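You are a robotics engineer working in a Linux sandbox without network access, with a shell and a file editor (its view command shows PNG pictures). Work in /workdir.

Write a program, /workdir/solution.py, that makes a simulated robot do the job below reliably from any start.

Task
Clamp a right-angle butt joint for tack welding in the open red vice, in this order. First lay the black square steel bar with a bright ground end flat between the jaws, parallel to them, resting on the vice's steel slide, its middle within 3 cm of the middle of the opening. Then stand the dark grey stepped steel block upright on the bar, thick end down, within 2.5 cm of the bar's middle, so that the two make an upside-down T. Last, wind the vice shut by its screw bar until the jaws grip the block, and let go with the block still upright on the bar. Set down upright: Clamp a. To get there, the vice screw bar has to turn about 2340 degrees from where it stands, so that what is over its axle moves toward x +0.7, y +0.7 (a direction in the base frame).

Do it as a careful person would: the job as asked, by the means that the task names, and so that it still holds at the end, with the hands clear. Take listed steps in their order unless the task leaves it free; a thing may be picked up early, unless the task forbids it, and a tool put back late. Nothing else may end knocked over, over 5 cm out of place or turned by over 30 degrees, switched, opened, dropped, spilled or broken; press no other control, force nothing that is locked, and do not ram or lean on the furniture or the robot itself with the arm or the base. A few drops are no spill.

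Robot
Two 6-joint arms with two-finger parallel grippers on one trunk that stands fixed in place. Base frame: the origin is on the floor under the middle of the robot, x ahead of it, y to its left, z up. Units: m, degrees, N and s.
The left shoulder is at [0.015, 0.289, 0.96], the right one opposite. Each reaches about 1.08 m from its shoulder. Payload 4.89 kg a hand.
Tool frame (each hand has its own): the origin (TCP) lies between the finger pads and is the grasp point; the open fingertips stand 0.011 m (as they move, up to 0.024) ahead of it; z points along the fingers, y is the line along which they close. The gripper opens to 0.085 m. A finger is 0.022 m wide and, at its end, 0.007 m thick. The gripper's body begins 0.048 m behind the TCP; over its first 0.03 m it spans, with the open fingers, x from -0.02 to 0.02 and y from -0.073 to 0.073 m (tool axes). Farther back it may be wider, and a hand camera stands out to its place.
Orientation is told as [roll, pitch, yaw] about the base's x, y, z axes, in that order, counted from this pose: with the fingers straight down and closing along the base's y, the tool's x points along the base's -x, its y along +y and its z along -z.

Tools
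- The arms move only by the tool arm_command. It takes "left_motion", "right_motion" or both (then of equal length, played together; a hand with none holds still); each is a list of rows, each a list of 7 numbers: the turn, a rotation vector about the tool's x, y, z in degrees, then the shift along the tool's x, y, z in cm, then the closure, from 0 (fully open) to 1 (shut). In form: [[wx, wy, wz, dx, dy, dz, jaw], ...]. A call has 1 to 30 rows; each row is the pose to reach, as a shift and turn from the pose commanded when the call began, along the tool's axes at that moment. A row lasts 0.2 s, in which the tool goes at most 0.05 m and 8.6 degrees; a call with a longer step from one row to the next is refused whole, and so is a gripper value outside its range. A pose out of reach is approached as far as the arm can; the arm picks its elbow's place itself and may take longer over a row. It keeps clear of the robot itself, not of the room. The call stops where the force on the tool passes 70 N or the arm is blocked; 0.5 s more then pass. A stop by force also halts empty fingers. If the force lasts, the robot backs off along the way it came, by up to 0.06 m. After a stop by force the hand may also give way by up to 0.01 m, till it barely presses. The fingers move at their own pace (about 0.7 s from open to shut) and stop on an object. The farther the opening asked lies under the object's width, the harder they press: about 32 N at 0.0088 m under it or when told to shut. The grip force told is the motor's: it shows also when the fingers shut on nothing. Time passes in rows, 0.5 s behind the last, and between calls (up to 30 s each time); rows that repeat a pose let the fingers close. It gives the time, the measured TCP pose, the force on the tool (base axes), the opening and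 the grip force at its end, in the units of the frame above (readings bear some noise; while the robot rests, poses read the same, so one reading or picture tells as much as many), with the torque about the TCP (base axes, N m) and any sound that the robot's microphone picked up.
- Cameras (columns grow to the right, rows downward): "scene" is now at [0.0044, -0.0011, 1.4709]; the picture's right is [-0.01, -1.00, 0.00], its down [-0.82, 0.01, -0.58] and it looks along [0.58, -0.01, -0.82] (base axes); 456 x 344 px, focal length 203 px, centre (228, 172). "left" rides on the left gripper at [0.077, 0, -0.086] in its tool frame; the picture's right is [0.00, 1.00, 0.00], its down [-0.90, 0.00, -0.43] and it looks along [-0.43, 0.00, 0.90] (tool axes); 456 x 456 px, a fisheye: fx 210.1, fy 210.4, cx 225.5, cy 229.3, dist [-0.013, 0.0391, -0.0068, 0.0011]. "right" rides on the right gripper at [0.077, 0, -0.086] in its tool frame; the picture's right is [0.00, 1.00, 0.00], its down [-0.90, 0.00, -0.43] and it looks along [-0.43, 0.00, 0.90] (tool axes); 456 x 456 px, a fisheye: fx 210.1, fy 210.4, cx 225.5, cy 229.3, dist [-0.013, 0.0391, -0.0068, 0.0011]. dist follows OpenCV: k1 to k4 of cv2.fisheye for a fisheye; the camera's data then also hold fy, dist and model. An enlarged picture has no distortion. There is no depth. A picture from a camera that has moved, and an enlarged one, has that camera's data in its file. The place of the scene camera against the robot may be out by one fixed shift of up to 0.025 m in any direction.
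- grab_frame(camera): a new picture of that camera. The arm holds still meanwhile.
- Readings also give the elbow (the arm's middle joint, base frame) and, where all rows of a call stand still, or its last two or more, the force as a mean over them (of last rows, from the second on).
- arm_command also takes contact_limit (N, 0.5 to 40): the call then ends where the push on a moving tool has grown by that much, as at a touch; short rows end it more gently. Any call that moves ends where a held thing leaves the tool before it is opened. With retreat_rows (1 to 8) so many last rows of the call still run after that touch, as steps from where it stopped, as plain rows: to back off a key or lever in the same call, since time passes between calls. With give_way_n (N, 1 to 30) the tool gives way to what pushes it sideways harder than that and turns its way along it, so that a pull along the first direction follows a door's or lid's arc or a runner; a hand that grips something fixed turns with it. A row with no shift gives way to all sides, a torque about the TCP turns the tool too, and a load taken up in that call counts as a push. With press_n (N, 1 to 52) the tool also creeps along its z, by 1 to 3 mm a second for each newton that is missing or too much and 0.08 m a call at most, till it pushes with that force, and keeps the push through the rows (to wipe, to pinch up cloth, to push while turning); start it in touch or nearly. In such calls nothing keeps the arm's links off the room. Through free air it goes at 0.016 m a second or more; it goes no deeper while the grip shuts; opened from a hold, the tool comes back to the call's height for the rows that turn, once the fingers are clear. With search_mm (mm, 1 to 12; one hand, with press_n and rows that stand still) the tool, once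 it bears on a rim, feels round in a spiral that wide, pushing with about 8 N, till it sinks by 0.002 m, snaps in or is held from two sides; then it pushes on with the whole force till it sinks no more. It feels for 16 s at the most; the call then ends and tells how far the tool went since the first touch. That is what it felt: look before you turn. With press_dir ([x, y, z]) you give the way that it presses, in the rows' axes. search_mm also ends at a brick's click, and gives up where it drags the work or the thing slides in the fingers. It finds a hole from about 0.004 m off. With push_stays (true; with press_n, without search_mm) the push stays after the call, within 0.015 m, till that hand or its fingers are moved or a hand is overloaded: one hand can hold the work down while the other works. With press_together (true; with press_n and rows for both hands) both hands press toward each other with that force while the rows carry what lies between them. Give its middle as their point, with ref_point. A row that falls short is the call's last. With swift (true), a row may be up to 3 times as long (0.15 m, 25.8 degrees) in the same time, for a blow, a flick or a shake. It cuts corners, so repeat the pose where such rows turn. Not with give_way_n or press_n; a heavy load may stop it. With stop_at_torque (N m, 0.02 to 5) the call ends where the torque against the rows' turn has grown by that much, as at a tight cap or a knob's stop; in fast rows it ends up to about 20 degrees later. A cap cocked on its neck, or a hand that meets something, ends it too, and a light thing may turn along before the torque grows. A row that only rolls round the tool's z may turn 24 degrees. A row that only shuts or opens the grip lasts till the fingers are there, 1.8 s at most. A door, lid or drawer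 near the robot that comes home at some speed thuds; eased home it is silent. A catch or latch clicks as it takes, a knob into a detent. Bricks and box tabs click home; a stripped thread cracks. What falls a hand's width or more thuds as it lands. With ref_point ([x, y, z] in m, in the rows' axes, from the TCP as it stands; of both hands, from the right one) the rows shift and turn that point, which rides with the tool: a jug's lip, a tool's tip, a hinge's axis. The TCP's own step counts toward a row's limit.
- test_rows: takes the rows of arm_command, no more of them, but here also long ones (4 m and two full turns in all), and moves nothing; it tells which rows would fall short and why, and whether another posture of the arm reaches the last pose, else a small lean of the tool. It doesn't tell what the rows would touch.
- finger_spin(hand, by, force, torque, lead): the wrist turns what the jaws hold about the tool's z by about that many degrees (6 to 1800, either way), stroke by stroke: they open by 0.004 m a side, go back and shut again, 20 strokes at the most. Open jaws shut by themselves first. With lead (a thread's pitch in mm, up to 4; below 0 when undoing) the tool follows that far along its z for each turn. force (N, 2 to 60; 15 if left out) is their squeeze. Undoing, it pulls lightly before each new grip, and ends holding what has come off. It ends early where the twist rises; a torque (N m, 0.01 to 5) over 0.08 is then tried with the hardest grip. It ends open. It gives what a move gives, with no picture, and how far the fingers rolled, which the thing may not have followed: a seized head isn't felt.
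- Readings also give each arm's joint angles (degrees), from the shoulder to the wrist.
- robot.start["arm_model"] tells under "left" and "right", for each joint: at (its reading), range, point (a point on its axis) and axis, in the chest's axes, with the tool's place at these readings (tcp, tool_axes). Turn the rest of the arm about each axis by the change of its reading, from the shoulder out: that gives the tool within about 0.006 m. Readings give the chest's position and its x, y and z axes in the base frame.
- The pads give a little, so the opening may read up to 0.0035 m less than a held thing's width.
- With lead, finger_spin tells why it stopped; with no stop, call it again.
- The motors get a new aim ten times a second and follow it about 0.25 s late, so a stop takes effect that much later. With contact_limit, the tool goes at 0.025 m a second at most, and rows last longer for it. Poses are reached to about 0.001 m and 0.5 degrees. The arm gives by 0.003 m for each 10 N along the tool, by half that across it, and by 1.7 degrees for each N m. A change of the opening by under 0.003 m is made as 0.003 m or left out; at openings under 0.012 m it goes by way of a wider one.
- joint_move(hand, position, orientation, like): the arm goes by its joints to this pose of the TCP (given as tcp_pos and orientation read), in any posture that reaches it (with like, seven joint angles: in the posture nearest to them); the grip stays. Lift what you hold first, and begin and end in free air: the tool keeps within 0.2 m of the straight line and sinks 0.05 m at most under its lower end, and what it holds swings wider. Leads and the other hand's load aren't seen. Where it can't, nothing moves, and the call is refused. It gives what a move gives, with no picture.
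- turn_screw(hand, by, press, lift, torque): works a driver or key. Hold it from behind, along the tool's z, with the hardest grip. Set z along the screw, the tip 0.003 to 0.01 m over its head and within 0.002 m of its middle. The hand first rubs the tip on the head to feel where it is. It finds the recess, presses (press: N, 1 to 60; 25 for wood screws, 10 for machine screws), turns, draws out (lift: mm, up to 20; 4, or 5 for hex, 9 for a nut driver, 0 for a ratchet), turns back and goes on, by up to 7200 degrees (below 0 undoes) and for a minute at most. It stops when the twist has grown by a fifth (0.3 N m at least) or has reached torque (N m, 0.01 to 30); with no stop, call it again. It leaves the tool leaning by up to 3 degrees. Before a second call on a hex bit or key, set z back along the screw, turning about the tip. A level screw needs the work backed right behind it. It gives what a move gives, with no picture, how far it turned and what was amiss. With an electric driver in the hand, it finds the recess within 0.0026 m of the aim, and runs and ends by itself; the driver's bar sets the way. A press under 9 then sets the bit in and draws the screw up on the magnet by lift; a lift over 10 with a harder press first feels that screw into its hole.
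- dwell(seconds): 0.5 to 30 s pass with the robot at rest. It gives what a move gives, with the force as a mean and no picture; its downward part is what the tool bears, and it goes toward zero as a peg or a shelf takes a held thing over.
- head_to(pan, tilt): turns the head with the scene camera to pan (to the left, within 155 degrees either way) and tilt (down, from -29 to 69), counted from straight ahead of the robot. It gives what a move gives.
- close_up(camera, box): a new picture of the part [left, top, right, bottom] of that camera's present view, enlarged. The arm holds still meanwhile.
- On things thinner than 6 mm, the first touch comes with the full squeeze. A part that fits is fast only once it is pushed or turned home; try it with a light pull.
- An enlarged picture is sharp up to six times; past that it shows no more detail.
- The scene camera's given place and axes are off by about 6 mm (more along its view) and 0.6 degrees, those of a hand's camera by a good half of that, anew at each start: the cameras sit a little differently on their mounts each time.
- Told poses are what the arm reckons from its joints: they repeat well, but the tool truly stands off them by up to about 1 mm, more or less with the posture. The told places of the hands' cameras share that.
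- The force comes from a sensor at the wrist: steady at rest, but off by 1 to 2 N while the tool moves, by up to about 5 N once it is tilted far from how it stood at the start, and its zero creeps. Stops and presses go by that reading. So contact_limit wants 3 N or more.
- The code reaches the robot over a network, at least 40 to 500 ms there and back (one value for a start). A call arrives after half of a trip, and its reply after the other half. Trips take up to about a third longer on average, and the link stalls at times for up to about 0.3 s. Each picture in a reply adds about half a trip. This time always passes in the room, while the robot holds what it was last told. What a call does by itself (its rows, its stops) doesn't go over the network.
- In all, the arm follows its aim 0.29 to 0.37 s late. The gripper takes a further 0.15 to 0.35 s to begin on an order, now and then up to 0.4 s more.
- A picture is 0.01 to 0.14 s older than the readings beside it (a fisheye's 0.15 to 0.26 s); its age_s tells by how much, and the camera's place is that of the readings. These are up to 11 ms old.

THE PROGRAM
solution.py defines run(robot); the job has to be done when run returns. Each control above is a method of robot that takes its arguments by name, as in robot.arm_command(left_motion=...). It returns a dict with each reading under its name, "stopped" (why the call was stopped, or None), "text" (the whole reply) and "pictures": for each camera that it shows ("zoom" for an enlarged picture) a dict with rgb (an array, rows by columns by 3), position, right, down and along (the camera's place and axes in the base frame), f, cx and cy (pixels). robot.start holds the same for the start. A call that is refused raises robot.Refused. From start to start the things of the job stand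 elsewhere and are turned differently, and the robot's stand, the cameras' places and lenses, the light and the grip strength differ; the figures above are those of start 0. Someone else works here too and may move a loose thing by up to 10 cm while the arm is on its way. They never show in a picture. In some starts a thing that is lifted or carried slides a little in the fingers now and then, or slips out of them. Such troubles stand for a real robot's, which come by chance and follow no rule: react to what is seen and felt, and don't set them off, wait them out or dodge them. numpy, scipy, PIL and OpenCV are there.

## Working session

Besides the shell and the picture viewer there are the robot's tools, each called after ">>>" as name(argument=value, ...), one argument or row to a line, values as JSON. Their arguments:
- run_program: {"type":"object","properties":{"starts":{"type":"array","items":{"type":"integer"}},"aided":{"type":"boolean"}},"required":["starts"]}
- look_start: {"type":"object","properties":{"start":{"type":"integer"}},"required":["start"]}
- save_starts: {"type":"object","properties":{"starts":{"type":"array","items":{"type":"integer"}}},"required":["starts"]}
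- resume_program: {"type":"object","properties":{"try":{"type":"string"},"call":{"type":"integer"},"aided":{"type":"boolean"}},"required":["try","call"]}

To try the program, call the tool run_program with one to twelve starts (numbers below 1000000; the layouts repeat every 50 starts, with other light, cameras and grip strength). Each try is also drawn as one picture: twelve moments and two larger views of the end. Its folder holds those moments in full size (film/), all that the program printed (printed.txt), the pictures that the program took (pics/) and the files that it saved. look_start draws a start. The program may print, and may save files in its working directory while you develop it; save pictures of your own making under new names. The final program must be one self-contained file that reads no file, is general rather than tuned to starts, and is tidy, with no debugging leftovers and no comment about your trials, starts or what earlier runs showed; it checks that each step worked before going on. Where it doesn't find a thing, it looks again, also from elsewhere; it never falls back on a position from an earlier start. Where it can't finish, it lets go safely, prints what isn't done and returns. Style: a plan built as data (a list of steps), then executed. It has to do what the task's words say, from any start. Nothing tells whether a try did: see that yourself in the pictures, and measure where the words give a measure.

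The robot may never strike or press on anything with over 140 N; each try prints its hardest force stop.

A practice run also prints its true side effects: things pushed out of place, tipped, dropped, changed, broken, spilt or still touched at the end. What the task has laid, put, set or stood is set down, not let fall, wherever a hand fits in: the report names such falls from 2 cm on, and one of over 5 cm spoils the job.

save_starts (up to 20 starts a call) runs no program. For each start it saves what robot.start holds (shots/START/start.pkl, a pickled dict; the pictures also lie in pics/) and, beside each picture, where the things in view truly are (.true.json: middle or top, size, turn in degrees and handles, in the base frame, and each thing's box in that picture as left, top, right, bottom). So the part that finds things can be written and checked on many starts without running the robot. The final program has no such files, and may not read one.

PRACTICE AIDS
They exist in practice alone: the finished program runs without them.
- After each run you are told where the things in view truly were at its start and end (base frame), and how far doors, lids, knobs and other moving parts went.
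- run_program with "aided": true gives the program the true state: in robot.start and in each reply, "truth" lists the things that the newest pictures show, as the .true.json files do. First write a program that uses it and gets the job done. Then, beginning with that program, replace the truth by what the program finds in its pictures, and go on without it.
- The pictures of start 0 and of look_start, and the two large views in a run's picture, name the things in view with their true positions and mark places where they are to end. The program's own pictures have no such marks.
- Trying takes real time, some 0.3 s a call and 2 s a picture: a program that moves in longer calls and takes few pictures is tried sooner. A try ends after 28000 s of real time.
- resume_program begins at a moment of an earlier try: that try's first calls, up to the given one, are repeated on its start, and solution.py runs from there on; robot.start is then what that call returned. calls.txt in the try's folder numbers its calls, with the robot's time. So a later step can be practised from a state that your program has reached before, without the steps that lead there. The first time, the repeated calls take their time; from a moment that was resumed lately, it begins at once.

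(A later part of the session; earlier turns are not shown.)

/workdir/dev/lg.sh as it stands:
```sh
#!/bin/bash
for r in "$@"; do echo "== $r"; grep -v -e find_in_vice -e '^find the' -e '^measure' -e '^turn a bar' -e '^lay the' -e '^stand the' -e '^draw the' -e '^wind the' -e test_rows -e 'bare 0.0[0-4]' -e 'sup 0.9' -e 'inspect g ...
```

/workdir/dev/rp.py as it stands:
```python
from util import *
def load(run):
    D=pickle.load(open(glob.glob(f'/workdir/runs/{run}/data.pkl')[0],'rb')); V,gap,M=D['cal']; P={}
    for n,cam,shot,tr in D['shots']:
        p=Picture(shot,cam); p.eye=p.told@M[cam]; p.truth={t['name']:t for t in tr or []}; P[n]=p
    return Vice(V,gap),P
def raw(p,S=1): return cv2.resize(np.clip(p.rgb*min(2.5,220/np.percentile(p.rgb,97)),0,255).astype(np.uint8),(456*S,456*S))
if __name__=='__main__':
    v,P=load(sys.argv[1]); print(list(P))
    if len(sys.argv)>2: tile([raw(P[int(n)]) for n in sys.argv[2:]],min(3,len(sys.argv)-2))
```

```bash
cd /workdir; dev/lg.sh 031_start160 031_start163 031_start151
```

```text
== 031_start160
t70 c51 vice 10 (522.9,-126.5,845.7 h-45 t0) gap 71.6 sup 0.84
t95 c68 survey 4 {'block': '(22.0,164.1,-81.0 h-120 t0)', 'bar': '(205.2,133.1,-108.0 h90 t0)'}
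t108 c70 plan bar right h90 lean0 hold(0,33,8,t0) via(210,30) hi146 goal(-36,0) c-23
t134 c83 picked bar 0.0328 25.7
t137 c84 STOP at (210.8,30.2,-62.1 h-90 t180) [-0.1  0.  -0.5] 0.0
  stopped in row 9 (right hand): the held thing left the tool
t193 c119 survey 4 {'block': '(22.1,164.0,-81.0 h-120 t0)', 'bar': '(212.0,49.8,-108.0 h90 t0)'}
t204 c121 plan bar right h90 lean0 hold(0,33,8,t0) via(210,30) hi146 goal(-36,0) c-27
t221 c128 likeness 0.98
t231 c134 picked bar 0.0328 25.6
t234 c136 STOP at (210.1,30.0,52.3 h-90 t180) [-0.6 -0.6 -1.2] 0.0
  stopped in row 5 (right hand): the held thing left the tool
t287 c171 survey 4 {'bar': '(216.5,32.1,-108.0 h88 t0)', 'block': '(21.9,164.1,-81.0 h-120 t0)'}
t296 c173 plan bar right h88 lean0 hold(0,33,8,t0) via(210,30) hi146 goal(-36,0) c-27
t312 c180 likeness 0.95
t321 c186 picked bar 0.0328 25.8
t325 c188 STOP at (210.4,30.1,54.5 h-90 t180) [-0.8  0.1 -0.8] 0.0
  stopped in row 5 (right hand): the held thing left the tool
t380 c223 survey 4 {'bar': '(245.3,29.0,-108.0 h97 t0)', 'block': '(22.0,164.3,-81.0 h-120 t0)'}
t392 c225 plan bar right h97 lean0 hold(0,33,8,t0) via(210,0) hi146 goal(-36,0) c-26
t408 c232 likeness -0.07
  the bar lies with another side up than before
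t465 c267 survey 4 {'bar': '(245.1,29.1,-108.0 h97 t0)', 'block': '(21.9,164.4,-81.0 h-120 t0)'}
t478 c269 plan bar right h-83 lean0 hold(0,33,-5,t0) via(240,30) hi36 goal(240,30) c-20
t499 c276 pick bar d [0.1 0.2 0. ] sup 0.89
t499 c276 likeness -0.08
t508 c282 picked bar 0.0328 25.8
t525 c286 lower -3.0 [-0.7 -0.9 -6.2] 0.0328
t557 c306 survey 4 {'bar': '(233.6,23.2,-108.0 h-39 t0)', 'block': '(22.1,164.3,-81.0 h-120 t0)'}
t569 c308 plan bar right h-39 lean0 hold(0,33,8,t0) via(210,0) hi146 goal(-36,0) c-23
t586 c315 likeness 0.04
  the bar lies with another side up than before
t641 c350 survey 4 {'bar': '(233.4,23.4,-108.0 h-39 t0)', 'block': '(22.2,164.2,-81.0 h-120 t0)'}
t654 c352 plan bar right h141 lean0 hold(0,33,-5,t0) via(240,30) hi36 goal(240,30) c-35
t673 c359 likeness -0.00
t683 c365 picked bar 0.0328 26.6
t692 c368 lower -3.4 [ 0.8 -0.1 -9.2] 0.0328
t726 c388 survey 4 {'bar': '(235.1,22.4,-108.0 h-39 t0)', 'block': '(21.9,164.2,-81.0 h-120 t0)'}
t739 c390 plan bar right h141 lean0 hold(0,33,8,t0) via(210,0) hi146 goal(-36,0) c-23
t756 c397 likeness 0.23
  the bar lies with another side up than before
t813 c432 survey 4 {'bar': '(235.0,22.4,-108.0 h-39 t0)', 'block': '(21.9,164.3,-81.0 h-120 t0)'}
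t826 c434 plan bar right h141 lean0 hold(0,33,-5,t0) via(240,30) hi36 goal(240,30) c-35
t845 c441 likeness 0.22
t854 c447 picked bar 0.0328 25.7
t864 c450 lower -3.2 [-0.8 -0.6 -7.9] 0.0328
t894 c470 survey 4 {'bar': '(234.3,22.3,-108.0 h-39 t0)', 'block': '(22.0,164.2,-81.0 h-120 t0)'}
t907 c472 plan bar right h-39 lean0 hold(0,33,8,t0) via(210,0) hi146 goal(-36,0) c-23
t924 c479 likeness 0.95
t933 c485 picked bar 0.0328 26.5
t946 c490 lower 0.0 [-1.4 -0.7 -6.3] 0.0328
t978 c509 inspect gap 71.6 {'bar': '(-34.7,-0.4,-46.7 h-90 t0)'}
t989 c513 lower -0.6 [0.7 0.9 0.6] 0.0261
t1012 c527 inspect gap 71.6 {'bar': '(-52.4,0.2,-47.8 h-90 t0)'}
t1021 c531 plan block right h60 lean0 hold(0,36,0,t0) via(210,30) hi180 goal(-51,0) c-14
t1047 c544 picked block 0.0359 26.3
t1062 c549 lower 6.3 [-1.7 -1.5 -6.2] 0.0359
t1091 c567 inspect gap 71.6 {'bar': '(-52.4,-0.1,-47.1 h-90 t0)', 'block': '(-50.5,0.2,13.0 h-179 t1)'}
t1237 c602 inspect gap 31.4 {'bar': '(-14.2,0.1,-47.1 h-85 t1)', 'block': '(-15.0,0.3,13.1 h180 t0)'}
The joint is clamped.
t1244 c605 end
== 031_start163
t62 c53 vice 10 (593.5,-126.5,845.6 h-45 t0) gap 71.4 sup 0.82
t85 c70 survey 4 {'block': '(18.3,420.3,-81.0 h18 t0)', 'bar': '(212.5,266.6,-108.0 h90 t0)'}
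t98 c72 plan bar right h-90 lean8 hold(0,33,8,t0) via(210,30) hi146 goal(-36,0) c-6
t117 c79 pick bar d [5.3 7.9 0. ] sup 0.33
  the bar is not where it was seen
t169 c114 survey 4 {'block': '(18.6,420.3,-81.0 h18 t0)', 'bar': '(210.4,327.3,-108.0 h91 t0)'}
t179 c116 plan bar right h91 lean25 hold(0,33,6,t0) via(150,210) hi30 goal(150,210) c2
t203 c129 picked bar 0.0329 20.8
t210 c132 lower 0.6 [ 0.   0.4 -4.9] 0.0329
t221 c139 plan bar right h91 lean0 hold(0,33,8,t0) via(210,30) hi146 goal(-36,0) c-20
t236 c146 likeness 0.97
t244 c152 picked bar 0.0329 20.9
t248 c154 STOP at (210.0,29.6,18.6 h-90 t180) [-0.5 -1.1 -0.1] 0.0
  stopped in row 3 (right hand): the held thing left the tool
t298 c189 survey 4 {'block': '(18.4,420.4,-81.0 h18 t0)', 'bar': '(212.0,30.7,-108.0 h90 t0)'}
t310 c191 plan bar right h90 lean0 hold(0,33,8,t0) via(210,30) hi146 goal(-36,0) c-27
t325 c198 likeness 0.96
t333 c204 picked bar 0.0329 20.8
t337 c206 STOP at (130.8,0.6,54.0 h-90 t180) [-0.7 -0.6 -0.7] 0.0
  stopped in row 9 (right hand): the held thing left the tool
t390 c241 survey 4 {'block': '(18.4,420.2,-81.0 h18 t0)', 'bar': '(246.1,21.8,-108.0 h94 t0)'}
t400 c243 plan bar right h94 lean0 hold(0,33,8,t0) via(210,0) hi146 goal(-36,0) c-26
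t416 c250 likeness 0.04
  the bar lies with another side up than before
t468 c285 survey 4 {'block': '(18.4,420.0,-81.0 h18 t0)', 'bar': '(246.2,21.8,-108.0 h94 t0)'}
t481 c287 plan bar right h94 lean0 hold(0,33,-5,t0) via(270,-0) hi36 goal(270,-0) c-25
t500 c294 likeness -0.03
t509 c300 picked bar 0.0329 21.3
t522 c304 lower -3.2 [ 1.5  0.  -5.6] 0.0329
t549 c324 survey 4 {'bar': '(262.0,-6.9,-108.0 h-41 t0)', 'block': '(18.3,420.1,-81.0 h18 t0)'}
t561 c326 plan bar right h-41 lean0 hold(0,33,8,t0) via(210,0) hi146 goal(-36,0) c-22
t577 c333 likeness 0.28
  the bar lies with another side up than before
t627 c368 survey 4 {'block': '(18.4,420.2,-81.0 h18 t0)', 'bar': '(262.0,-6.9,-108.0 h-41 t0)'}
t638 c370 plan bar right h-41 lean0 hold(0,33,-5,t0) via(270,-0) hi36 goal(270,-0) c-35
t654 c377 likeness 0.28
t663 c383 picked bar 0.0329 20.9
t666 c384 STOP at (258.7,-12.5,-48.7 h139 t154) [-0.3 -0.1 -0.2] 0.0
  stopped in row 8 (right hand): the held thing left the tool
t717 c419 survey 4 {'block': '(18.3,420.2,-81.0 h18 t0)', 'bar': '(285.9,18.3,-108.0 h-42 t0)'}
t731 c421 plan bar right h-42 lean8 hold(0,33,8,t0) via(210,0) hi146 goal(-36,0) c-9
t746 c428 likeness -0.02
  the bar lies with another side up than before
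t796 c463 survey 4 {'block': '(18.2,420.2,-81.0 h18 t0)', 'bar': '(285.9,18.5,-108.0 h-42 t0)'}
t809 c465 plan bar right h-42 lean8 hold(0,33,-5,t0) via(270,30) hi36 goal(270,30) c-13
t824 c472 likeness -0.02
t833 c478 picked bar 0.0329 21.3
t843 c481 lower -3.0 [ 0.7  1.7 -4.6] 0.0329
t870 c501 survey 4 {'block': '(18.4,420.1,-81.0 h18 t0)', 'bar': '(270.9,20.4,-108.0 h3 t0)'}
t883 c503 plan bar right h3 lean0 hold(0,33,8,t0) via(210,0) hi146 goal(-36,0) c-19
t899 c510 likeness 0.29
  the bar lies with another side up than before
t952 c545 survey 4 {'block': '(18.4,420.2,-81.0 h18 t0)', 'bar': '(270.8,20.3,-108.0 h3 t0)'}
t965 c547 plan bar right h3 lean0 hold(0,33,-5,t0) via(270,30) hi36 goal(270,30) c-32
t982 c554 likeness 0.30
t991 c560 picked bar 0.0329 21.4
t1001 c563 lower -2.7 [ 2.   0.3 -5.9] 0.0329
t1028 c583 survey 4 {'block': '(18.2,420.3,-81.0 h18 t0)', 'bar': '(262.9,23.6,-108.0 h-42 t0)'}
t1040 c585 plan bar right h-42 lean0 hold(0,33,8,t0) via(210,0) hi146 goal(-36,0) c-22
t1057 c592 likeness 0.97
t1066 c598 picked bar 0.0329 20.6
t1078 c603 lower 0.6 [ 0.6 -0.6 -7.1] 0.0329
t1106 c622 inspect gap 71.4 {'bar': '(-34.5,-1.5,-47.1 h-90 t0)'}
t1117 c626 lower -0.7 [-0.2 -0.8  1.1] 0.0264
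t1137 c640 inspect gap 71.4 {'bar': '(-50.6,-0.4,-46.7 h-90 t1)'}
t1146 c644 plan block left h18 lean8 hold(0,36,0,t0) via(120,150) hi180 goal(-50,-0) c4
t1168 c657 picked block 0.036 20.1
t1181 c661 lower 9.8 [ 0.3 -0.7 -4.5] 0.036
t1199 c676 inspect gap 71.4 {'bar': '(-50.5,-0.4,-46.8 h-90 t1)', 'block': '(-49.9,-1.2,12.8 h1 t0)'}
t1341 c711 inspect gap 31.8 {'bar': '(-10.8,-0.1,-46.8 h-88 t0)', 'block': '(-15.0,-0.8,12.6 h1 t0)'}
The joint is clamped.
t1347 c714 end
== 031_start151
t66 c53 vice 10 (558.5,-91.2,845.7 h-45 t0) gap 71.6 sup 0.86
t92 c70 survey 4 {'block': '(82.0,277.8,-81.0 h117 t0)', 'bar': '(236.9,63.2,-108.0 h90 t0)'}
t105 c72 plan bar right h-90 lean0 hold(0,33,8,t0) via(210,30) hi147 goal(-36,0) c-26
t120 c79 pick bar d [-0.2  1.9  0. ] sup 0.02
  the bar is not where it was seen
t173 c114 survey 4 {'block': '(82.0,277.6,-81.0 h117 t0)', 'bar': '(221.4,156.9,-108.0 h91 t0)'}
t185 c116 plan bar right h91 lean0 hold(0,33,8,t0) via(210,30) hi147 goal(-36,0) c-22
t209 c129 picked bar 0.0328 21.4
t212 c130 STOP at (209.8,30.4,-62.4 h-90 t180) [1.1 1.2 1.3] 0.0
  stopped in row 10 (right hand): the held thing left the tool
t213 c131 STOP at (209.6,30.2,-46.1 h-90 t180) [0.4 0.4 1.2] 0.0
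  stopped in row 1 (right hand): the held thing left the tool
t264 c166 survey 4 {'block': '(82.0,277.8,-81.0 h117 t0)', 'bar': '(210.4,30.7,-108.0 h90 t0)'}
t276 c168 plan bar right h90 lean0 hold(0,33,8,t0) via(210,30) hi147 goal(-36,0) c-27
t292 c175 likeness 0.94
t301 c181 picked bar 0.0328 22.3
t312 c186 lower 0.8 [ 0.   1.  -5.6] 0.0328
t338 c205 inspect gap 71.6 {'bar': '(-35.0,-1.1,-47.0 h91 t1)'}
t349 c209 lower -1.0 [-0.3 -0.1  0.9] 0.0259
t370 c223 inspect gap 71.6 {'bar': '(-51.2,0.1,-47.2 h89 t1)'}
t379 c227 plan block right h-63 lean0 hold(0,36,0,t0) via(210,30) hi180 goal(-51,0) c-12
t405 c240 picked block 0.036 21.8
t420 c245 lower 0.5 [ 0.3  0.3 -5.3] 0.036
t445 c263 inspect gap 71.6 {'bar': '(-51.3,-0.1,-47.0 h89 t1)', 'block': '(-51.8,0.7,13.0 h-178 t0)'}
t587 c298 inspect gap 31.5 {'bar': '(-10.7,-0.0,-46.8 h89 t1)', 'block': '(-15.2,0.6,13.2 h-179 t0)'}
The joint is clamped.
t594 c301 end
```

View /workdir/runs/031_start163/film.png

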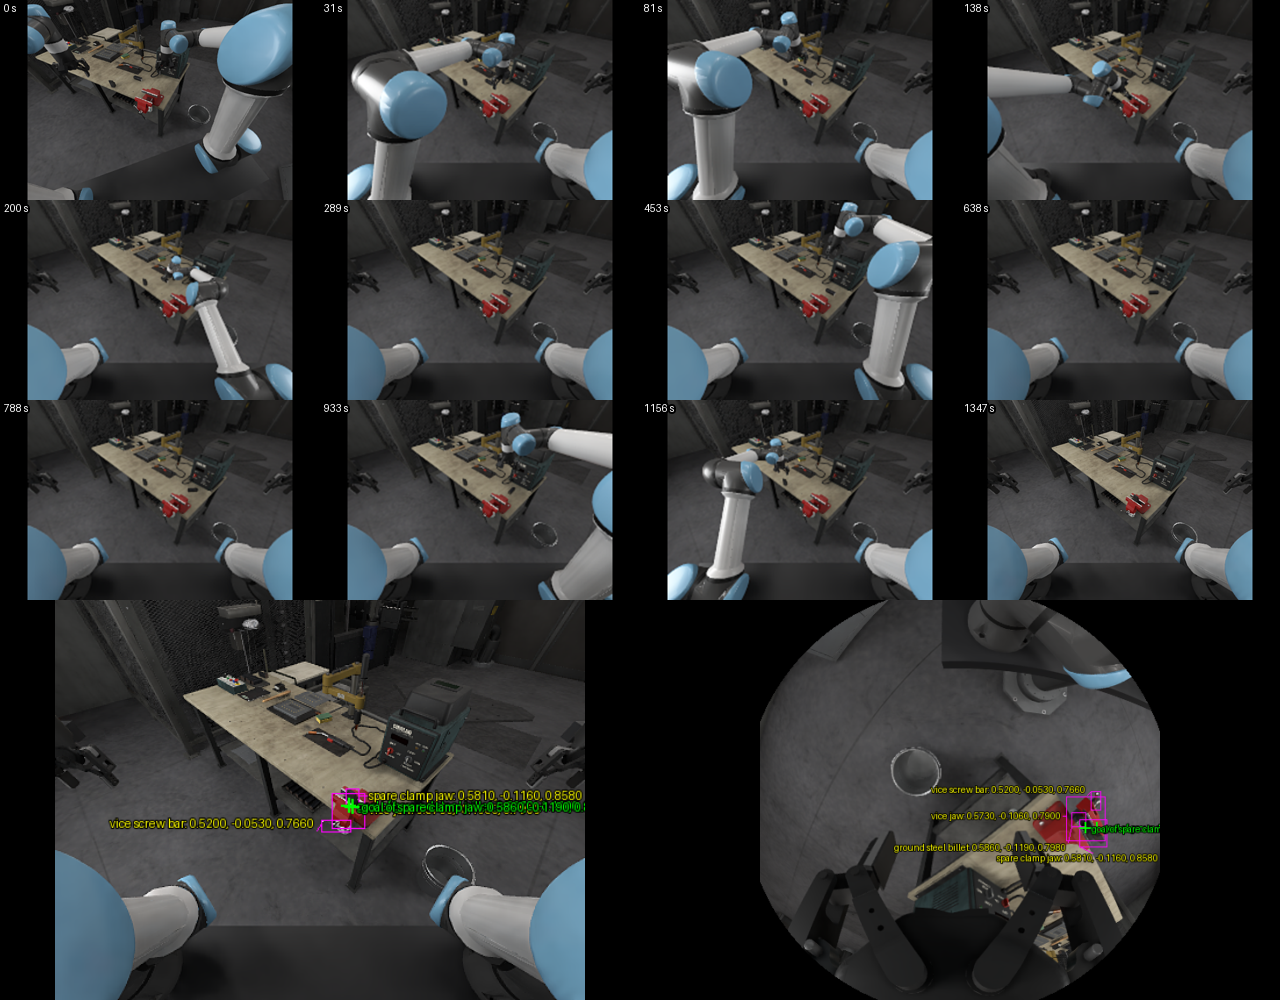

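>>> run_program(
  starts=[166,167,169,170,171,173,175,176,177,178,179,180],
)

```text
start 166: the program ran to its end; ended at 463 s after 226 calls; force stops 0; side effects: none; picture: runs/032_start166/film.png
truly, at the start (base frame, m): ground steel billet middle [0.781, -0.185, 0.736], turned -45.0 degrees; vice jaw middle [0.544, -0.077, 0.79], slid to 0.07 (shut 0.0, open 0.08); spare clamp jaw middle [0.97, 0.187, 0.763], turned -86.0 degrees; vice screw bar middle [0.491, -0.025, 0.766], turned to 4200.0 degrees (shut 0.0, open 200.0); current dial middle [0.846, -0.407, 0.83], turned to 0.0 degrees (shut 0.0, open 180.0); welder power switch middle [0.916, -0.336, 0.83], turned to 0.0 degrees (shut 0.0, open 90.0); hand welding shield middle [1.025, -0.53, 1.039], turned -135.0 degrees
truly, at the end (base frame, m): ground steel billet middle [0.586, -0.117, 0.798], turned -46.0 degrees; vice jaw middle [0.573, -0.106, 0.79], slid to 0.0295 (shut 0.0, open 0.08); spare clamp jaw middle [0.583, -0.114, 0.858], turned -45.0 degrees; vice screw bar middle [0.52, -0.053, 0.766], turned to 1771.6 degrees (shut 0.0, open 200.0)
truly, parts that move: vice jaw slides from 0 (shut) to 80 (open) mm: 70 at the start, 29.5 to 70 on the way, 29.5 at the end; vice screw bar turns from 0 (shut) to 200 (open) degrees: 4200 at the start, 1771.6 to 4200 on the way, 1771.6 at the end; current dial turns from 0 (shut) to 180 (open) degrees: 0 at the start, 0 to 0 on the way, 0 at the end; welder power switch turns from 0 (shut) to 90 (open) degrees: 0 at the start, 0 to 0 on the way, 0 at the end; welding tool arm slides from 0 (shut) to 68 (open) mm: -0 at the start, -0 to -0 on the way, -0 at the end; welding arm outer link turns from 0 (shut) to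 -200 (open) degrees: 0 at the start, 0 to 0 on the way, 0 at the end; torch trigger slides from 0 (shut) to 6 (open) mm: -0 at the start, -0 to -0 on the way, -0 at the end
The joint is clamped.

start 167: the program ran to its end; ended at 397 s after 200 calls; force stops 0; side effects: none; picture: runs/032_start167/film.png
truly, at the start (base frame, m): ground steel billet middle [0.734, -0.226, 0.736], turned -45.0 degrees; vice jaw middle [0.544, -0.077, 0.79], slid to 0.07 (shut 0.0, open 0.08); spare clamp jaw middle [0.872, 0.122, 0.763], turned -22.0 degrees; vice screw bar middle [0.491, -0.025, 0.766], turned to 4200.0 degrees (shut 0.0, open 200.0); current dial middle [0.846, -0.407, 0.83], turned to 0.0 degrees (shut 0.0, open 180.0); welder power switch middle [0.916, -0.336, 0.83], turned to 0.0 degrees (shut 0.0, open 90.0)
truly, at the end (base frame, m): ground steel billet middle [0.585, -0.117, 0.798], turned -46.0 degrees; vice jaw middle [0.573, -0.106, 0.79], slid to 0.0295 (shut 0.0, open 0.08); spare clamp jaw middle [0.582, -0.115, 0.858], turned -45.0 degrees; vice screw bar middle [0.52, -0.053, 0.766], turned to 1770.0 degrees (shut 0.0, open 200.0)
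truly, parts that move: vice jaw slides from 0 (shut) to 80 (open) mm: 70 at the start, 29.5 to 70 on the way, 29.5 at the end; vice screw bar turns from 0 (shut) to 200 (open) degrees: 4200 at the start, 1770 to 4200 on the way, 1770 at the end; current dial turns from 0 (shut) to 180 (open) degrees: 0 at the start, 0 to 0 on the way, 0 at the end; welder power switch turns from 0 (shut) to 90 (open) degrees: 0 at the start, 0 to 0 on the way, 0 at the end; welding tool arm slides from 0 (shut) to 68 (open) mm: -0 at the start, -0 to -0 on the way, -0 at the end; welding arm outer link turns from 0 (shut) to -200 (open) degrees: 0 at the start, 0 to 0 on the way, 0 at the end
The joint is clamped.

start 169: the program ran to its end; ended at 716 s after 305 calls; force stops 0; side effects: none; picture: runs/032_start169/film.png
truly, at the start (base frame, m): ground steel billet middle [0.689, -0.282, 0.736], turned -45.0 degrees; vice jaw middle [0.509, -0.042, 0.79], slid to 0.07 (shut 0.0, open 0.08); spare clamp jaw middle [0.708, -0.002, 0.763], turned -141.0 degrees; vice screw bar middle [0.456, 0.011, 0.766], turned to 4200.0 degrees (shut 0.0, open 200.0); current dial middle [0.811, -0.372, 0.83], turned to 0.0 degrees (shut 0.0, open 180.0); welder power switch middle [0.881, -0.301, 0.83], turned to 0.0 degrees (shut 0.0, open 90.0); hand welding shield middle [0.99, -0.495, 1.039], turned -135.0 degrees
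truly, at the end (base frame, m): ground steel billet middle [0.547, -0.082, 0.798], turned -45.0 degrees; vice jaw middle [0.537, -0.071, 0.79], slid to 0.0295 (shut 0.0, open 0.08); spare clamp jaw middle [0.547, -0.08, 0.858], turned 135.0 degrees; vice screw bar middle [0.485, -0.018, 0.766], turned to 1771.4 degrees (shut 0.0, open 200.0)
truly, parts that move: vice jaw slides from 0 (shut) to 80 (open) mm: 70 at the start, 29.5 to 70 on the way, 29.5 at the end; vice screw bar turns from 0 (shut) to 200 (open) degrees: 4200 at the start, 1771.4 to 4200 on the way, 1771.4 at the end; current dial turns from 0 (shut) to 180 (open) degrees: 0 at the start, 0 to 0 on the way, 0 at the end; welder power switch turns from 0 (shut) to 90 (open) degrees: 0 at the start, 0 to 0 on the way, 0 at the end; welding tool arm slides from 0 (shut) to 68 (open) mm: -0 at the start, -0 to -0 on the way, -0 at the end; welding arm outer link turns from 0 (shut) to -200 (open) degrees: 0 at the start, 0 to 0 on the way, 0 at the end; torch trigger slides from 0 (shut) to 6 (open) mm: -0 at the start, -0 to -0 on the way, -0 at the end
  stopped in row 4 (right hand): the held thing left the tool; the commanded pose is now the measured one
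  stopped in row 4 (right hand): the held thing left the tool; the commanded pose is now the measured one
The joint is clamped.

start 170: the program ran to its end; ended at 581 s after 252 calls; force stops 0; side effects: none; picture: runs/032_start170/film.png
truly, at the start (base frame, m): ground steel billet middle [0.776, -0.159, 0.736], turned -45.0 degrees; vice jaw middle [0.544, -0.077, 0.79], slid to 0.07 (shut 0.0, open 0.08); spare clamp jaw middle [0.86, 0.082, 0.763], turned 172.0 degrees; vice screw bar middle [0.491, -0.025, 0.766], turned to 4200.0 degrees (shut 0.0, open 200.0); current dial middle [0.846, -0.407, 0.83], turned to 0.0 degrees (shut 0.0, open 180.0)
truly, at the end (base frame, m): ground steel billet middle [0.586, -0.118, 0.798], turned -45.0 degrees; vice jaw middle [0.573, -0.106, 0.79], slid to 0.0295 (shut 0.0, open 0.08); spare clamp jaw middle [0.583, -0.115, 0.858], turned 135.0 degrees; vice screw bar middle [0.52, -0.053, 0.766], turned to 1768.5 degrees (shut 0.0, open 200.0)
truly, parts that move: vice jaw slides from 0 (shut) to 80 (open) mm: 70 at the start, 29.5 to 70 on the way, 29.5 at the end; vice screw bar turns from 0 (shut) to 200 (open) degrees: 4200 at the start, 1768.5 to 4200 on the way, 1768.5 at the end; current dial turns from 0 (shut) to 180 (open) degrees: 0 at the start, 0 to 0 on the way, 0 at the end; welder power switch turns from 0 (shut) to 90 (open) degrees: 0 at the start, 0 to 0 on the way, 0 at the end; welding tool arm slides from 0 (shut) to 68 (open) mm: -0 at the start, -0 to -0 on the way, -0 at the end; welding arm outer link turns from 0 (shut) to -200 (open) degrees: 0 at the start, 0 to 0 on the way, 0 at the end; torch trigger slides from 0 (shut) to 6 (open) mm: -0 at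 the start, -0 to -0 on the way, -0 at the end
  the block is not where it was seen
The joint is clamped.

start 171: the program ran to its end; ended at 422 s after 205 calls; force stops 0; side effects: none; picture: runs/032_start171/film.png
truly, at the start (base frame, m): ground steel billet middle [0.823, -0.128, 0.736], turned -45.0 degrees; vice jaw middle [0.544, -0.077, 0.79], slid to 0.07 (shut 0.0, open 0.08); spare clamp jaw middle [0.869, 0.03, 0.763], turned -158.0 degrees; vice screw bar middle [0.491, -0.025, 0.766], turned to 4200.0 degrees (shut 0.0, open 200.0); current dial middle [0.846, -0.407, 0.83], turned to 0.0 degrees (shut 0.0, open 180.0); welder power switch middle [0.916, -0.337, 0.83], turned to 0.0 degrees (shut 0.0, open 90.0); hand welding shield middle [1.025, -0.53, 1.039], turned -135.0 degrees
truly, at the end (base frame, m): ground steel billet middle [0.585, -0.118, 0.798], turned -45.0 degrees; vice jaw middle [0.573, -0.106, 0.79], slid to 0.0295 (shut 0.0, open 0.08); spare clamp jaw middle [0.582, -0.115, 0.858], turned 135.0 degrees; vice screw bar middle [0.52, -0.053, 0.766], turned to 1770.4 degrees (shut 0.0, open 200.0)
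truly, parts that move: vice jaw slides from 0 (shut) to 80 (open) mm: 70 at the start, 29.5 to 70 on the way, 29.5 at the end; vice screw bar turns from 0 (shut) to 200 (open) degrees: 4200 at the start, 1770.4 to 4200 on the way, 1770.4 at the end; current dial turns from 0 (shut) to 180 (open) degrees: 0 at the start, 0 to 0 on the way, 0 at the end; welder power switch turns from 0 (shut) to 90 (open) degrees: 0 at the start, 0 to 0 on the way, 0 at the end; welding tool arm slides from 0 (shut) to 68 (open) mm: -0 at the start, -0 to -0 on the way, -0 at the end; welding arm outer link turns from 0 (shut) to -200 (open) degrees: 0 at the start, 0 to 0 on the way, 0 at the end; torch trigger slides from 0 (shut) to 6 (open) mm: -0 at the start, -0 to -0 on the way, -0 at the end
The joint is clamped.

start 173: the program ran to its end; ended at 2116 s after 942 calls; force stops 0; side effects: none; picture: runs/032_start173/film.png
truly, at the start (base frame, m): ground steel billet middle [1.008, 0.07, 0.736], turned -45.0 degrees; vice jaw middle [0.544, -0.077, 0.79], slid to 0.07 (shut 0.0, open 0.08); spare clamp jaw middle [0.883, 0.149, 0.763], turned 142.0 degrees; vice screw bar middle [0.491, -0.025, 0.766], turned to 4200.0 degrees (shut 0.0, open 200.0); current dial middle [0.846, -0.407, 0.83], turned to 0.0 degrees (shut 0.0, open 180.0)
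truly, at the end (base frame, m): ground steel billet middle [0.584, -0.118, 0.798], turned 135.0 degrees; vice jaw middle [0.573, -0.106, 0.79], slid to 0.0295 (shut 0.0, open 0.08); spare clamp jaw middle [0.582, -0.115, 0.858], turned 135.0 degrees; vice screw bar middle [0.52, -0.053, 0.766], turned to 1770.3 degrees (shut 0.0, open 200.0)
truly, parts that move: vice jaw slides from 0 (shut) to 80 (open) mm: 70 at the start, 29.5 to 70 on the way, 29.5 at the end; vice screw bar turns from 0 (shut) to 200 (open) degrees: 4200 at the start, 1770.3 to 4200 on the way, 1770.3 at the end; current dial turns from 0 (shut) to 180 (open) degrees: 0 at the start, 0 to 0 on the way, 0 at the end; welder power switch turns from 0 (shut) to 90 (open) degrees: 0 at the start, 0 to 0 on the way, 0 at the end; welding tool arm slides from 0 (shut) to 68 (open) mm: -0 at the start, -0 to -0 on the way, -0 at the end; welding arm outer link turns from 0 (shut) to -200 (open) degrees: 0 at the start, 0 to 0 on the way, 0 at the end; torch trigger slides from 0 (shut) to 6 (open) mm: -0 at the start, -0 to -0 on the way, -0 at the end
  stopped in row 16 (right hand): the arm was blocked; the commanded pose is now the measured one
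  stopped in row 9 (right hand): the held thing left the tool; the commanded pose is now the measured one
  stopped in row 6 (right hand): the held thing left the tool; the commanded pose is now the measured one
  stopped in row 13 (right hand): the held thing left the tool; the commanded pose is now the measured one
  the bar lies with another side up than before
  stopped in row 18 (right hand): the held thing left the tool; the commanded pose is now the measured one
  the bar lies with another side up than before
  stopped in row 13 (right hand): the held thing left the tool; the commanded pose is now the measured one
  the bar lies with another side up than before
  the bar lies with another side up than before
  the bar lies with another side up than before
  stopped in row 9 (right hand): the held thing left the tool; the commanded pose is now the measured one
  the bar lies with another side up than before
The joint is clamped.

start 175: the program ran to its end; ended at 487 s after 204 calls; force stops 0; side effects: none; picture: runs/032_start175/film.png
truly, at the start (base frame, m): ground steel billet middle [0.888, -0.054, 0.736], turned -45.0 degrees; vice jaw middle [0.509, -0.042, 0.79], slid to 0.07 (shut 0.0, open 0.08); spare clamp jaw middle [0.727, -0.024, 0.763], turned 99.0 degrees; vice screw bar middle [0.456, 0.011, 0.766], turned to 4200.0 degrees (shut 0.0, open 200.0); current dial middle [0.811, -0.372, 0.83], turned to 0.0 degrees (shut 0.0, open 180.0); welder power switch middle [0.881, -0.301, 0.83], turned to 0.0 degrees (shut 0.0, open 90.0); hand welding shield middle [0.99, -0.495, 1.039], turned -135.0 degrees
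truly, at the end (base frame, m): ground steel billet middle [0.55, -0.08, 0.798], turned -45.0 degrees; vice jaw middle [0.537, -0.071, 0.79], slid to 0.0295 (shut 0.0, open 0.08); spare clamp jaw middle [0.547, -0.079, 0.858], turned 135.0 degrees; vice screw bar middle [0.485, -0.018, 0.766], turned to 1770.7 degrees (shut 0.0, open 200.0)
truly, parts that move: vice jaw slides from 0 (shut) to 80 (open) mm: 70 at the start, 29.5 to 70 on the way, 29.5 at the end; vice screw bar turns from 0 (shut) to 200 (open) degrees: 4200 at the start, 1770.7 to 4200 on the way, 1770.7 at the end; current dial turns from 0 (shut) to 180 (open) degrees: 0 at the start, 0 to 0 on the way, 0 at the end; welder power switch turns from 0 (shut) to 90 (open) degrees: 0 at the start, 0 to 0 on the way, 0 at the end; welding tool arm slides from 0 (shut) to 68 (open) mm: -0 at the start, -0 to -0 on the way, -0 at the end; welding arm outer link turns from 0 (shut) to -200 (open) degrees: 0 at the start, 0 to 0 on the way, 0 at the end; torch trigger slides from 0 (shut) to 6 (open) mm: -0 at the start, -0 to -0 on the way, -0 at the end
The joint is clamped.

start 176: the program ran to its end; ended at 430 s after 200 calls; force stops 0; side effects: none; picture: runs/032_start176/film.png
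truly, at the start (base frame, m): ground steel billet middle [0.932, -0.07, 0.736], turned -45.0 degrees; vice jaw middle [0.544, -0.007, 0.79], slid to 0.07 (shut 0.0, open 0.08); spare clamp jaw middle [0.868, 0.153, 0.763], turned 17.0 degrees; vice screw bar middle [0.491, 0.046, 0.766], turned to 4200.0 degrees (shut 0.0, open 200.0); current dial middle [0.846, -0.337, 0.83], turned to 0.0 degrees (shut 0.0, open 180.0); welder power switch middle [0.916, -0.266, 0.83], turned to 0.0 degrees (shut 0.0, open 90.0); hand welding shield middle [1.025, -0.459, 1.039], turned -135.0 degrees
truly, at the end (base frame, m): ground steel billet middle [0.586, -0.048, 0.798], turned -45.0 degrees; vice jaw middle [0.573, -0.035, 0.79], slid to 0.0295 (shut 0.0, open 0.08); spare clamp jaw middle [0.582, -0.044, 0.858], turned -45.0 degrees; vice screw bar middle [0.52, 0.018, 0.766], turned to 1770.5 degrees (shut 0.0, open 200.0)
truly, parts that move: vice jaw slides from 0 (shut) to 80 (open) mm: 70 at the start, 29.5 to 70 on the way, 29.5 at the end; vice screw bar turns from 0 (shut) to 200 (open) degrees: 4200 at the start, 1770.5 to 4200 on the way, 1770.5 at the end; current dial turns from 0 (shut) to 180 (open) degrees: 0 at the start, 0 to 0 on the way, 0 at the end; welder power switch turns from 0 (shut) to 90 (open) degrees: 0 at the start, 0 to 0 on the way, 0 at the end; welding tool arm slides from 0 (shut) to 68 (open) mm: -0 at the start, -0 to -0 on the way, -0 at the end; welding arm outer link turns from 0 (shut) to -200 (open) degrees: 0 at the start, 0 to 0 on the way, 0 at the end; torch trigger slides from 0 (shut) to 6 (open) mm: -0 at the start, -0 to -0 on the way, -0 at the end
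The joint is clamped.

start 177: the program ran to its end; ended at 1054 s after 488 calls; force stops 0; side effects: none; picture: runs/032_start177/film.png
truly, at the start (base frame, m): ground steel billet middle [0.765, -0.253, 0.736], turned -45.0 degrees; vice jaw middle [0.509, -0.042, 0.79], slid to 0.07 (shut 0.0, open 0.08); spare clamp jaw middle [0.947, 0.133, 0.763], turned 77.0 degrees; vice screw bar middle [0.456, 0.011, 0.766], turned to 4200.0 degrees (shut 0.0, open 200.0); current dial middle [0.811, -0.372, 0.83], turned to 0.0 degrees (shut 0.0, open 180.0); welder power switch middle [0.881, -0.301, 0.83], turned to 0.0 degrees (shut 0.0, open 90.0); hand welding shield middle [0.99, -0.495, 1.039], turned -135.0 degrees
truly, at the end (base frame, m): ground steel billet middle [0.548, -0.081, 0.798], turned -45.0 degrees; vice jaw middle [0.537, -0.071, 0.79], slid to 0.0295 (shut 0.0, open 0.08); spare clamp jaw middle [0.547, -0.08, 0.858], turned 135.0 degrees; vice screw bar middle [0.485, -0.018, 0.766], turned to 1772.4 degrees (shut 0.0, open 200.0)
truly, parts that move: vice jaw slides from 0 (shut) to 80 (open) mm: 70 at the start, 29.5 to 70 on the way, 29.5 at the end; vice screw bar turns from 0 (shut) to 200 (open) degrees: 4200 at the start, 1772.4 to 4200 on the way, 1772.4 at the end; current dial turns from 0 (shut) to 180 (open) degrees: 0 at the start, 0 to 0 on the way, 0 at the end; welder power switch turns from 0 (shut) to 90 (open) degrees: 0 at the start, 0 to 0 on the way, 0 at the end; welding tool arm slides from 0 (shut) to 68 (open) mm: -0 at the start, -0 to -0 on the way, -0 at the end; welding arm outer link turns from 0 (shut) to -200 (open) degrees: 0 at the start, 0 to 0 on the way, 0 at the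 end; torch trigger slides from 0 (shut) to 6 (open) mm: -0 at the start, -0 to -0 on the way, -0 at the end
  stopped in row 5 (right hand): the held thing left the tool; the commanded pose is now the measured one
  the bar is not where it was seen
  the block is not where it was seen
The joint is clamped.

start 178: the program ran to its end; ended at 607 s after 299 calls; force stops 0; side effects: none; picture: runs/032_start178/film.png
truly, at the start (base frame, m): ground steel billet middle [0.698, -0.234, 0.736], turned -45.0 degrees; vice jaw middle [0.58, -0.042, 0.79], slid to 0.07 (shut 0.0, open 0.08); spare clamp jaw middle [0.824, -0.023, 0.763], turned -64.0 degrees; vice screw bar middle [0.527, 0.011, 0.766], turned to 4200.0 degrees (shut 0.0, open 200.0); current dial middle [0.881, -0.372, 0.83], turned to 0.0 degrees (shut 0.0, open 180.0); welder power switch middle [0.952, -0.301, 0.83], turned to 0.0 degrees (shut 0.0, open 90.0); hand welding shield middle [1.061, -0.495, 1.039], turned -135.0 degrees
truly, at the end (base frame, m): ground steel billet middle [0.619, -0.08, 0.798], turned -45.0 degrees; vice jaw middle [0.608, -0.071, 0.79], slid to 0.0295 (shut 0.0, open 0.08); spare clamp jaw middle [0.618, -0.08, 0.858], turned -45.0 degrees; vice screw bar middle [0.555, -0.018, 0.766], turned to 1770.6 degrees (shut 0.0, open 200.0)
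truly, parts that move: vice jaw slides from 0 (shut) to 80 (open) mm: 70 at the start, 29.5 to 70 on the way, 29.5 at the end; vice screw bar turns from 0 (shut) to 200 (open) degrees: 4200 at the start, 1770.6 to 4200 on the way, 1770.6 at the end; current dial turns from 0 (shut) to 180 (open) degrees: 0 at the start, 0 to 0 on the way, 0 at the end; welder power switch turns from 0 (shut) to 90 (open) degrees: 0 at the start, 0 to 0 on the way, 0 at the end; welding tool arm slides from 0 (shut) to 68 (open) mm: -0 at the start, -0 to -0 on the way, -0 at the end; welding arm outer link turns from 0 (shut) to -200 (open) degrees: 0 at the start, 0 to 0 on the way, 0 at the end
  the bar is not where it was seen
  stopped in row 6 (right hand): the held thing left the tool; the commanded pose is now the measured one
The joint is clamped.

start 179: the program ran to its end; ended at 456 s after 226 calls; force stops 0; side effects: none; picture: runs/032_start179/film.png
truly, at the start (base frame, m): ground steel billet middle [0.803, -0.167, 0.736], turned -45.0 degrees; vice jaw middle [0.58, -0.042, 0.79], slid to 0.07 (shut 0.0, open 0.08); spare clamp jaw middle [0.998, 0.197, 0.763], turned -123.0 degrees; vice screw bar middle [0.527, 0.011, 0.766], turned to 4200.0 degrees (shut 0.0, open 200.0); current dial middle [0.881, -0.372, 0.83], turned to 0.0 degrees (shut 0.0, open 180.0); welder power switch middle [0.952, -0.301, 0.83], turned to 0.0 degrees (shut 0.0, open 90.0); hand welding shield middle [1.061, -0.495, 1.039], turned -135.0 degrees
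truly, at the end (base frame, m): ground steel billet middle [0.62, -0.084, 0.798], turned -45.0 degrees; vice jaw middle [0.608, -0.071, 0.79], slid to 0.0295 (shut 0.0, open 0.08); spare clamp jaw middle [0.617, -0.081, 0.858], turned -45.0 degrees; vice screw bar middle [0.555, -0.018, 0.766], turned to 1770.1 degrees (shut 0.0, open 200.0)
truly, parts that move: vice jaw slides from 0 (shut) to 80 (open) mm: 70 at the start, 29.5 to 70 on the way, 29.5 at the end; vice screw bar turns from 0 (shut) to 200 (open) degrees: 4200 at the start, 1770.1 to 4200 on the way, 1770.1 at the end; current dial turns from 0 (shut) to 180 (open) degrees: 0 at the start, 0 to 0 on the way, 0 at the end; welder power switch turns from 0 (shut) to 90 (open) degrees: 0 at the start, 0 to 0 on the way, 0 at the end; welding tool arm slides from 0 (shut) to 68 (open) mm: -0 at the start, -0 to -0 on the way, -0 at the end; welding arm outer link turns from 0 (shut) to -200 (open) degrees: 0 at the start, 0 to 0 on the way, 0 at the end; torch trigger slides from 0 (shut) to 6 (open) mm: -0 at the start, -0 to -0 on the way, -0 at the end
The joint is clamped.

start 180: the program ran to its end; ended at 740 s after 371 calls; force stops 0; side effects: none; picture: runs/032_start180/film.png
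truly, at the start (base frame, m): ground steel billet middle [0.967, -0.045, 0.736], turned -45.0 degrees; vice jaw middle [0.544, -0.077, 0.79], slid to 0.07 (shut 0.0, open 0.08); spare clamp jaw middle [0.799, 0.052, 0.763], turned -42.0 degrees; vice screw bar middle [0.491, -0.025, 0.766], turned to 4200.0 degrees (shut 0.0, open 200.0); current dial middle [0.846, -0.407, 0.83], turned to 0.0 degrees (shut 0.0, open 180.0); welder power switch middle [0.916, -0.336, 0.83], turned to 0.0 degrees (shut 0.0, open 90.0); hand welding shield middle [1.025, -0.53, 1.039], turned -135.0 degrees
truly, at the end (base frame, m): ground steel billet middle [0.585, -0.117, 0.798], turned -45.0 degrees; vice jaw middle [0.573, -0.106, 0.79], slid to 0.0295 (shut 0.0, open 0.08); spare clamp jaw middle [0.582, -0.115, 0.858], turned -45.0 degrees; vice screw bar middle [0.52, -0.053, 0.766], turned to 1771.4 degrees (shut 0.0, open 200.0)
truly, parts that move: vice jaw slides from 0 (shut) to 80 (open) mm: 70 at the start, 29.5 to 70 on the way, 29.5 at the end; vice screw bar turns from 0 (shut) to 200 (open) degrees: 4200 at the start, 1771.4 to 4200 on the way, 1771.4 at the end; current dial turns from 0 (shut) to 180 (open) degrees: 0 at the start, 0 to 0 on the way, 0 at the end; welder power switch turns from 0 (shut) to 90 (open) degrees: 0 at the start, 0 to 0 on the way, 0 at the end; welding tool arm slides from 0 (shut) to 68 (open) mm: -0 at the start, -0 to -0 on the way, -0 at the end; welding arm outer link turns from 0 (shut) to -200 (open) degrees: 0 at the start, 0 to 0 on the way, 0 at the end; torch trigger slides from 0 (shut) to 6 (open) mm: -0 at the start, -0 to -0 on the way, -0 at the end
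  the bar is not where it was seen
  stopped in row 8 (right hand): the held thing left the tool; the commanded pose is now the measured one
  stopped in row 10 (right hand): the held thing left the tool; the commanded pose is now the measured one
The joint is clamped.
```

```bash
cd /workdir; dev/lg.sh 032_start173 | head -90; cat dev/mv.py
```

```text
== 032_start173
t76 c51 vice 10 (593.9,-126.1,844.2 h-45 t0) gap 71.8 sup 0.82
t104 c68 survey 4 {'block': '(10.4,401.8,-81.0 h-175 t0)', 'bar': '(154.5,433.7,-108.0 h90 t0)'}
t117 c70 plan bar right h-90 lean45 hold(0,33,-5,t0) via(150,210) hi30 goal(150,210) c48
t145 c83 picked bar 0.0328 28.0
t156 c86 STOP at (151.7,189.4,-88.2 h90 t135) [ 0.  -1.4 -0.9] 0.0328
t165 c89 lower 0.0 [-0.5 -0.1 -5. ] 0.0328
  stopped in row 16 (right hand): the arm was blocked
t237 c127 survey 4 {'block': '(10.2,401.7,-81.0 h-175 t0)', 'bar': '(154.7,435.1,-108.0 h90 t0)'}
t247 c129 plan bar right h-90 lean45 hold(0,33,-5,t0) via(150,210) hi30 goal(150,210) c48
t268 c136 likeness 1.00
t278 c142 picked bar 0.0328 27.9
t281 c143 STOP at (151.6,310.5,-56.8 h91 t135) [ 0.1  0.2 -0.7] 0.0
  stopped in row 9 (right hand): the held thing left the tool
t345 c178 survey 4 {'block': '(10.3,401.8,-81.0 h-175 t0)', 'bar': '(186.0,393.7,-108.0 h92 t0)'}
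t359 c180 plan bar right h92 lean35 hold(0,33,-5,t0) via(150,210) hi30 goal(150,210) c31
t380 c187 likeness 0.06
t392 c193 picked bar 0.0328 27.7
t394 c194 STOP at (178.4,338.3,-55.3 h-88 t145) [ 0.4  0.1 -0.3] 0.0
  stopped in row 6 (right hand): the held thing left the tool
t460 c229 survey 4 {'block': '(10.2,401.7,-81.0 h-175 t0)', 'bar': '(185.8,394.2,-108.0 h92 t0)'}
t474 c231 plan bar right h-88 lean35 hold(0,33,-5,t0) via(150,210) hi30 goal(150,210) c31
t498 c238 likeness -0.05
t509 c244 picked bar 0.0328 27.7
t513 c245 STOP at (151.2,194.3,-53.4 h93 t145) [ 0.4 -0.3 -0.3] 0.0
  stopped in row 13 (right hand): the held thing left the tool
t577 c280 survey 4 {'block': '(10.0,401.7,-81.0 h-175 t0)', 'bar': '(157.5,244.8,-108.0 h93 t0)'}
t592 c282 plan bar right h93 lean0 hold(0,33,8,t0) via(210,30) hi146 goal(-36,0) c-18
t611 c289 likeness -0.03
  the bar lies with another side up than before
t673 c324 survey 4 {'block': '(10.4,401.6,-81.0 h-175 t0)', 'bar': '(157.6,244.6,-108.0 h93 t0)'}
t686 c326 plan bar right h93 lean0 hold(0,33,-5,t0) via(210,90) hi36 goal(210,90) c-11
t707 c333 likeness -0.03
t718 c339 picked bar 0.0328 27.8
t723 c340 STOP at (194.8,122.4,-52.6 h-154 t141) [ 0.  -0.2 -0.2] 0.0
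  stopped in row 18 (right hand): the held thing left the tool
t784 c375 survey 4 {'block': '(10.3,401.8,-81.0 h-175 t0)', 'bar': '(187.2,167.6,-108.0 h34 t0)'}
t798 c377 plan bar right h34 lean0 hold(0,33,8,t0) via(210,30) hi146 goal(-36,0) c-18
t819 c384 likeness -0.06
  the bar lies with another side up than before
t884 c419 survey 4 {'block': '(10.3,401.6,-81.0 h-175 t0)', 'bar': '(187.0,167.6,-108.0 h34 t0)'}
t898 c421 plan bar right h-146 lean0 hold(0,33,-5,t0) via(210,150) hi36 goal(210,150) c-26
t918 c425 pick bar d [-1.7 -0.4  0. ] sup 0.89
t921 c428 pick bar d [0.1 0.  0. ] sup 0.89
t921 c428 likeness -0.04
t932 c434 picked bar 0.0328 28.0
t936 c435 STOP at (198.5,141.0,-51.8 h2 t144) [0.  0.2 0.2] 0.0
  stopped in row 13 (right hand): the held thing left the tool
t1000 c470 survey 4 {'block': '(10.2,401.6,-81.0 h-175 t0)', 'bar': '(196.6,168.2,-108.0 h9 t0)'}
t1014 c472 plan bar right h9 lean0 hold(0,33,8,t0) via(210,30) hi146 goal(-36,0) c-16
t1035 c479 likeness -0.07
  the bar lies with another side up than before
t1097 c514 survey 4 {'block': '(10.4,401.6,-81.0 h-175 t0)', 'bar': '(196.8,168.2,-108.0 h9 t0)'}
t1110 c516 plan bar right h-171 lean0 hold(0,33,-5,t0) via(210,30) hi36 goal(210,30) c-26
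t1132 c523 likeness 0.03
t1143 c529 picked bar 0.0328 27.6
t1152 c532 lower 2.4 [ 0.5 -0.8 -8.2] 0.0328
t1187 c552 survey 4 {'block': '(10.3,401.7,-81.0 h-175 t0)', 'bar': '(221.2,42.5,-108.0 h-36 t0)'}
t1201 c554 plan bar right h-36 lean0 hold(0,33,8,t0) via(210,30) hi146 goal(-36,0) c-23
t1218 c561 likeness -0.04
  the bar lies with another side up than before
t1279 c596 survey 4 {'block': '(10.4,401.7,-81.0 h-175 t0)', 'bar': '(221.0,42.5,-108.0 h-36 t0)'}
t1293 c598 plan bar right h144 lean0 hold(0,33,-5,t0) via(210,30) hi36 goal(210,30) c-35
t1314 c605 likeness 0.04
t1325 c611 picked bar 0.0328 27.8
t1334 c614 lower 2.5 [-0.3 -2.4 -6.5] 0.0328
t1368 c634 survey 4 {'block': '(10.2,401.5,-81.0 h-175 t0)', 'bar': '(222.0,43.9,-108.0 h-36 t0)'}
t1382 c636 plan bar right h-36 lean0 hold(0,33,8,t0) via(210,30) hi146 goal(-36,0) c-23
t1402 c643 likeness -0.11
  the bar lies with another side up than before
t1463 c678 survey 4 {'block': '(10.2,401.7,-81.0 h-175 t0)', 'bar': '(221.9,43.9,-108.0 h-36 t0)'}
t1477 c680 plan bar right h144 lean0 hold(0,33,-5,t0) via(210,30) hi36 goal(210,30) c-35
t1497 c687 likeness 0.04
t1508 c693 picked bar 0.0332 27.4
t1512 c694 STOP at (206.5,24.2,-50.6 h-36 t147) [ 0.  -0.4 -0.3] 0.0
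  stopped in row 9 (right hand): the held thing left the tool
t1573 c729 survey 4 {'block': '(10.1,401.7,-81.0 h-175 t0)', 'bar': '(217.2,35.6,-108.0 h-37 t0)'}
t1586 c731 plan bar right h-37 lean0 hold(0,33,8,t0) via(210,30) hi146 goal(-36,0) c-23
t1605 c738 likeness -0.04
  the bar lies with another side up than before
t1669 c773 survey 4 {'block': '(10.5,401.7,-81.0 h-175 t0)', 'bar': '(217.1,35.5,-108.0 h-37 t0)'}
t1683 c775 plan bar right h143 lean0 hold(0,33,-5,t0) via(210,30) hi36 goal(210,30) c-35
t1704 c782 likeness -0.01
t1715 c788 picked bar 0.0328 28.2
t1721 c790 lower 24.3 [ 0.4 -0.6 -0.6] 0.0337
t1756 c810 survey 4 {'block': '(10.1,401.8,-81.0 h-175 t0)', 'bar': '(236.8,66.2,-108.0 h-37 t0)'}
t1769 c812 plan bar right h-37 lean0 hold(0,33,8,t0) via(210,30) hi146 goal(-36,0) c-22
t1786 c819 likeness 0.94
t1796 c825 picked bar 0.0328 28.0
t1810 c830 lower 2.0 [-0.6  0.7 -5.5] 0.0328
from rp import *
run=sys.argv[1]; D=pickle.load(open(f'/workdir/runs/{run}/data.pkl','rb')); V=D['cal'][0]; k=0
for n,r in D['moves']:
    if r['stopped']:
        s='left' if 'left hand' in r['stopped'] else 'right'
        print(n,s,(apply(inverse(V),[r[s+'_tcp_pos']])[0]*1e3).round(1),r[s+'_orientation'],r[s+'_force'],r[s+'_wrist_torque'],r[s+'_gripper_width'],r['stopped'][8:18]); k+=1
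        if k>11: break
```

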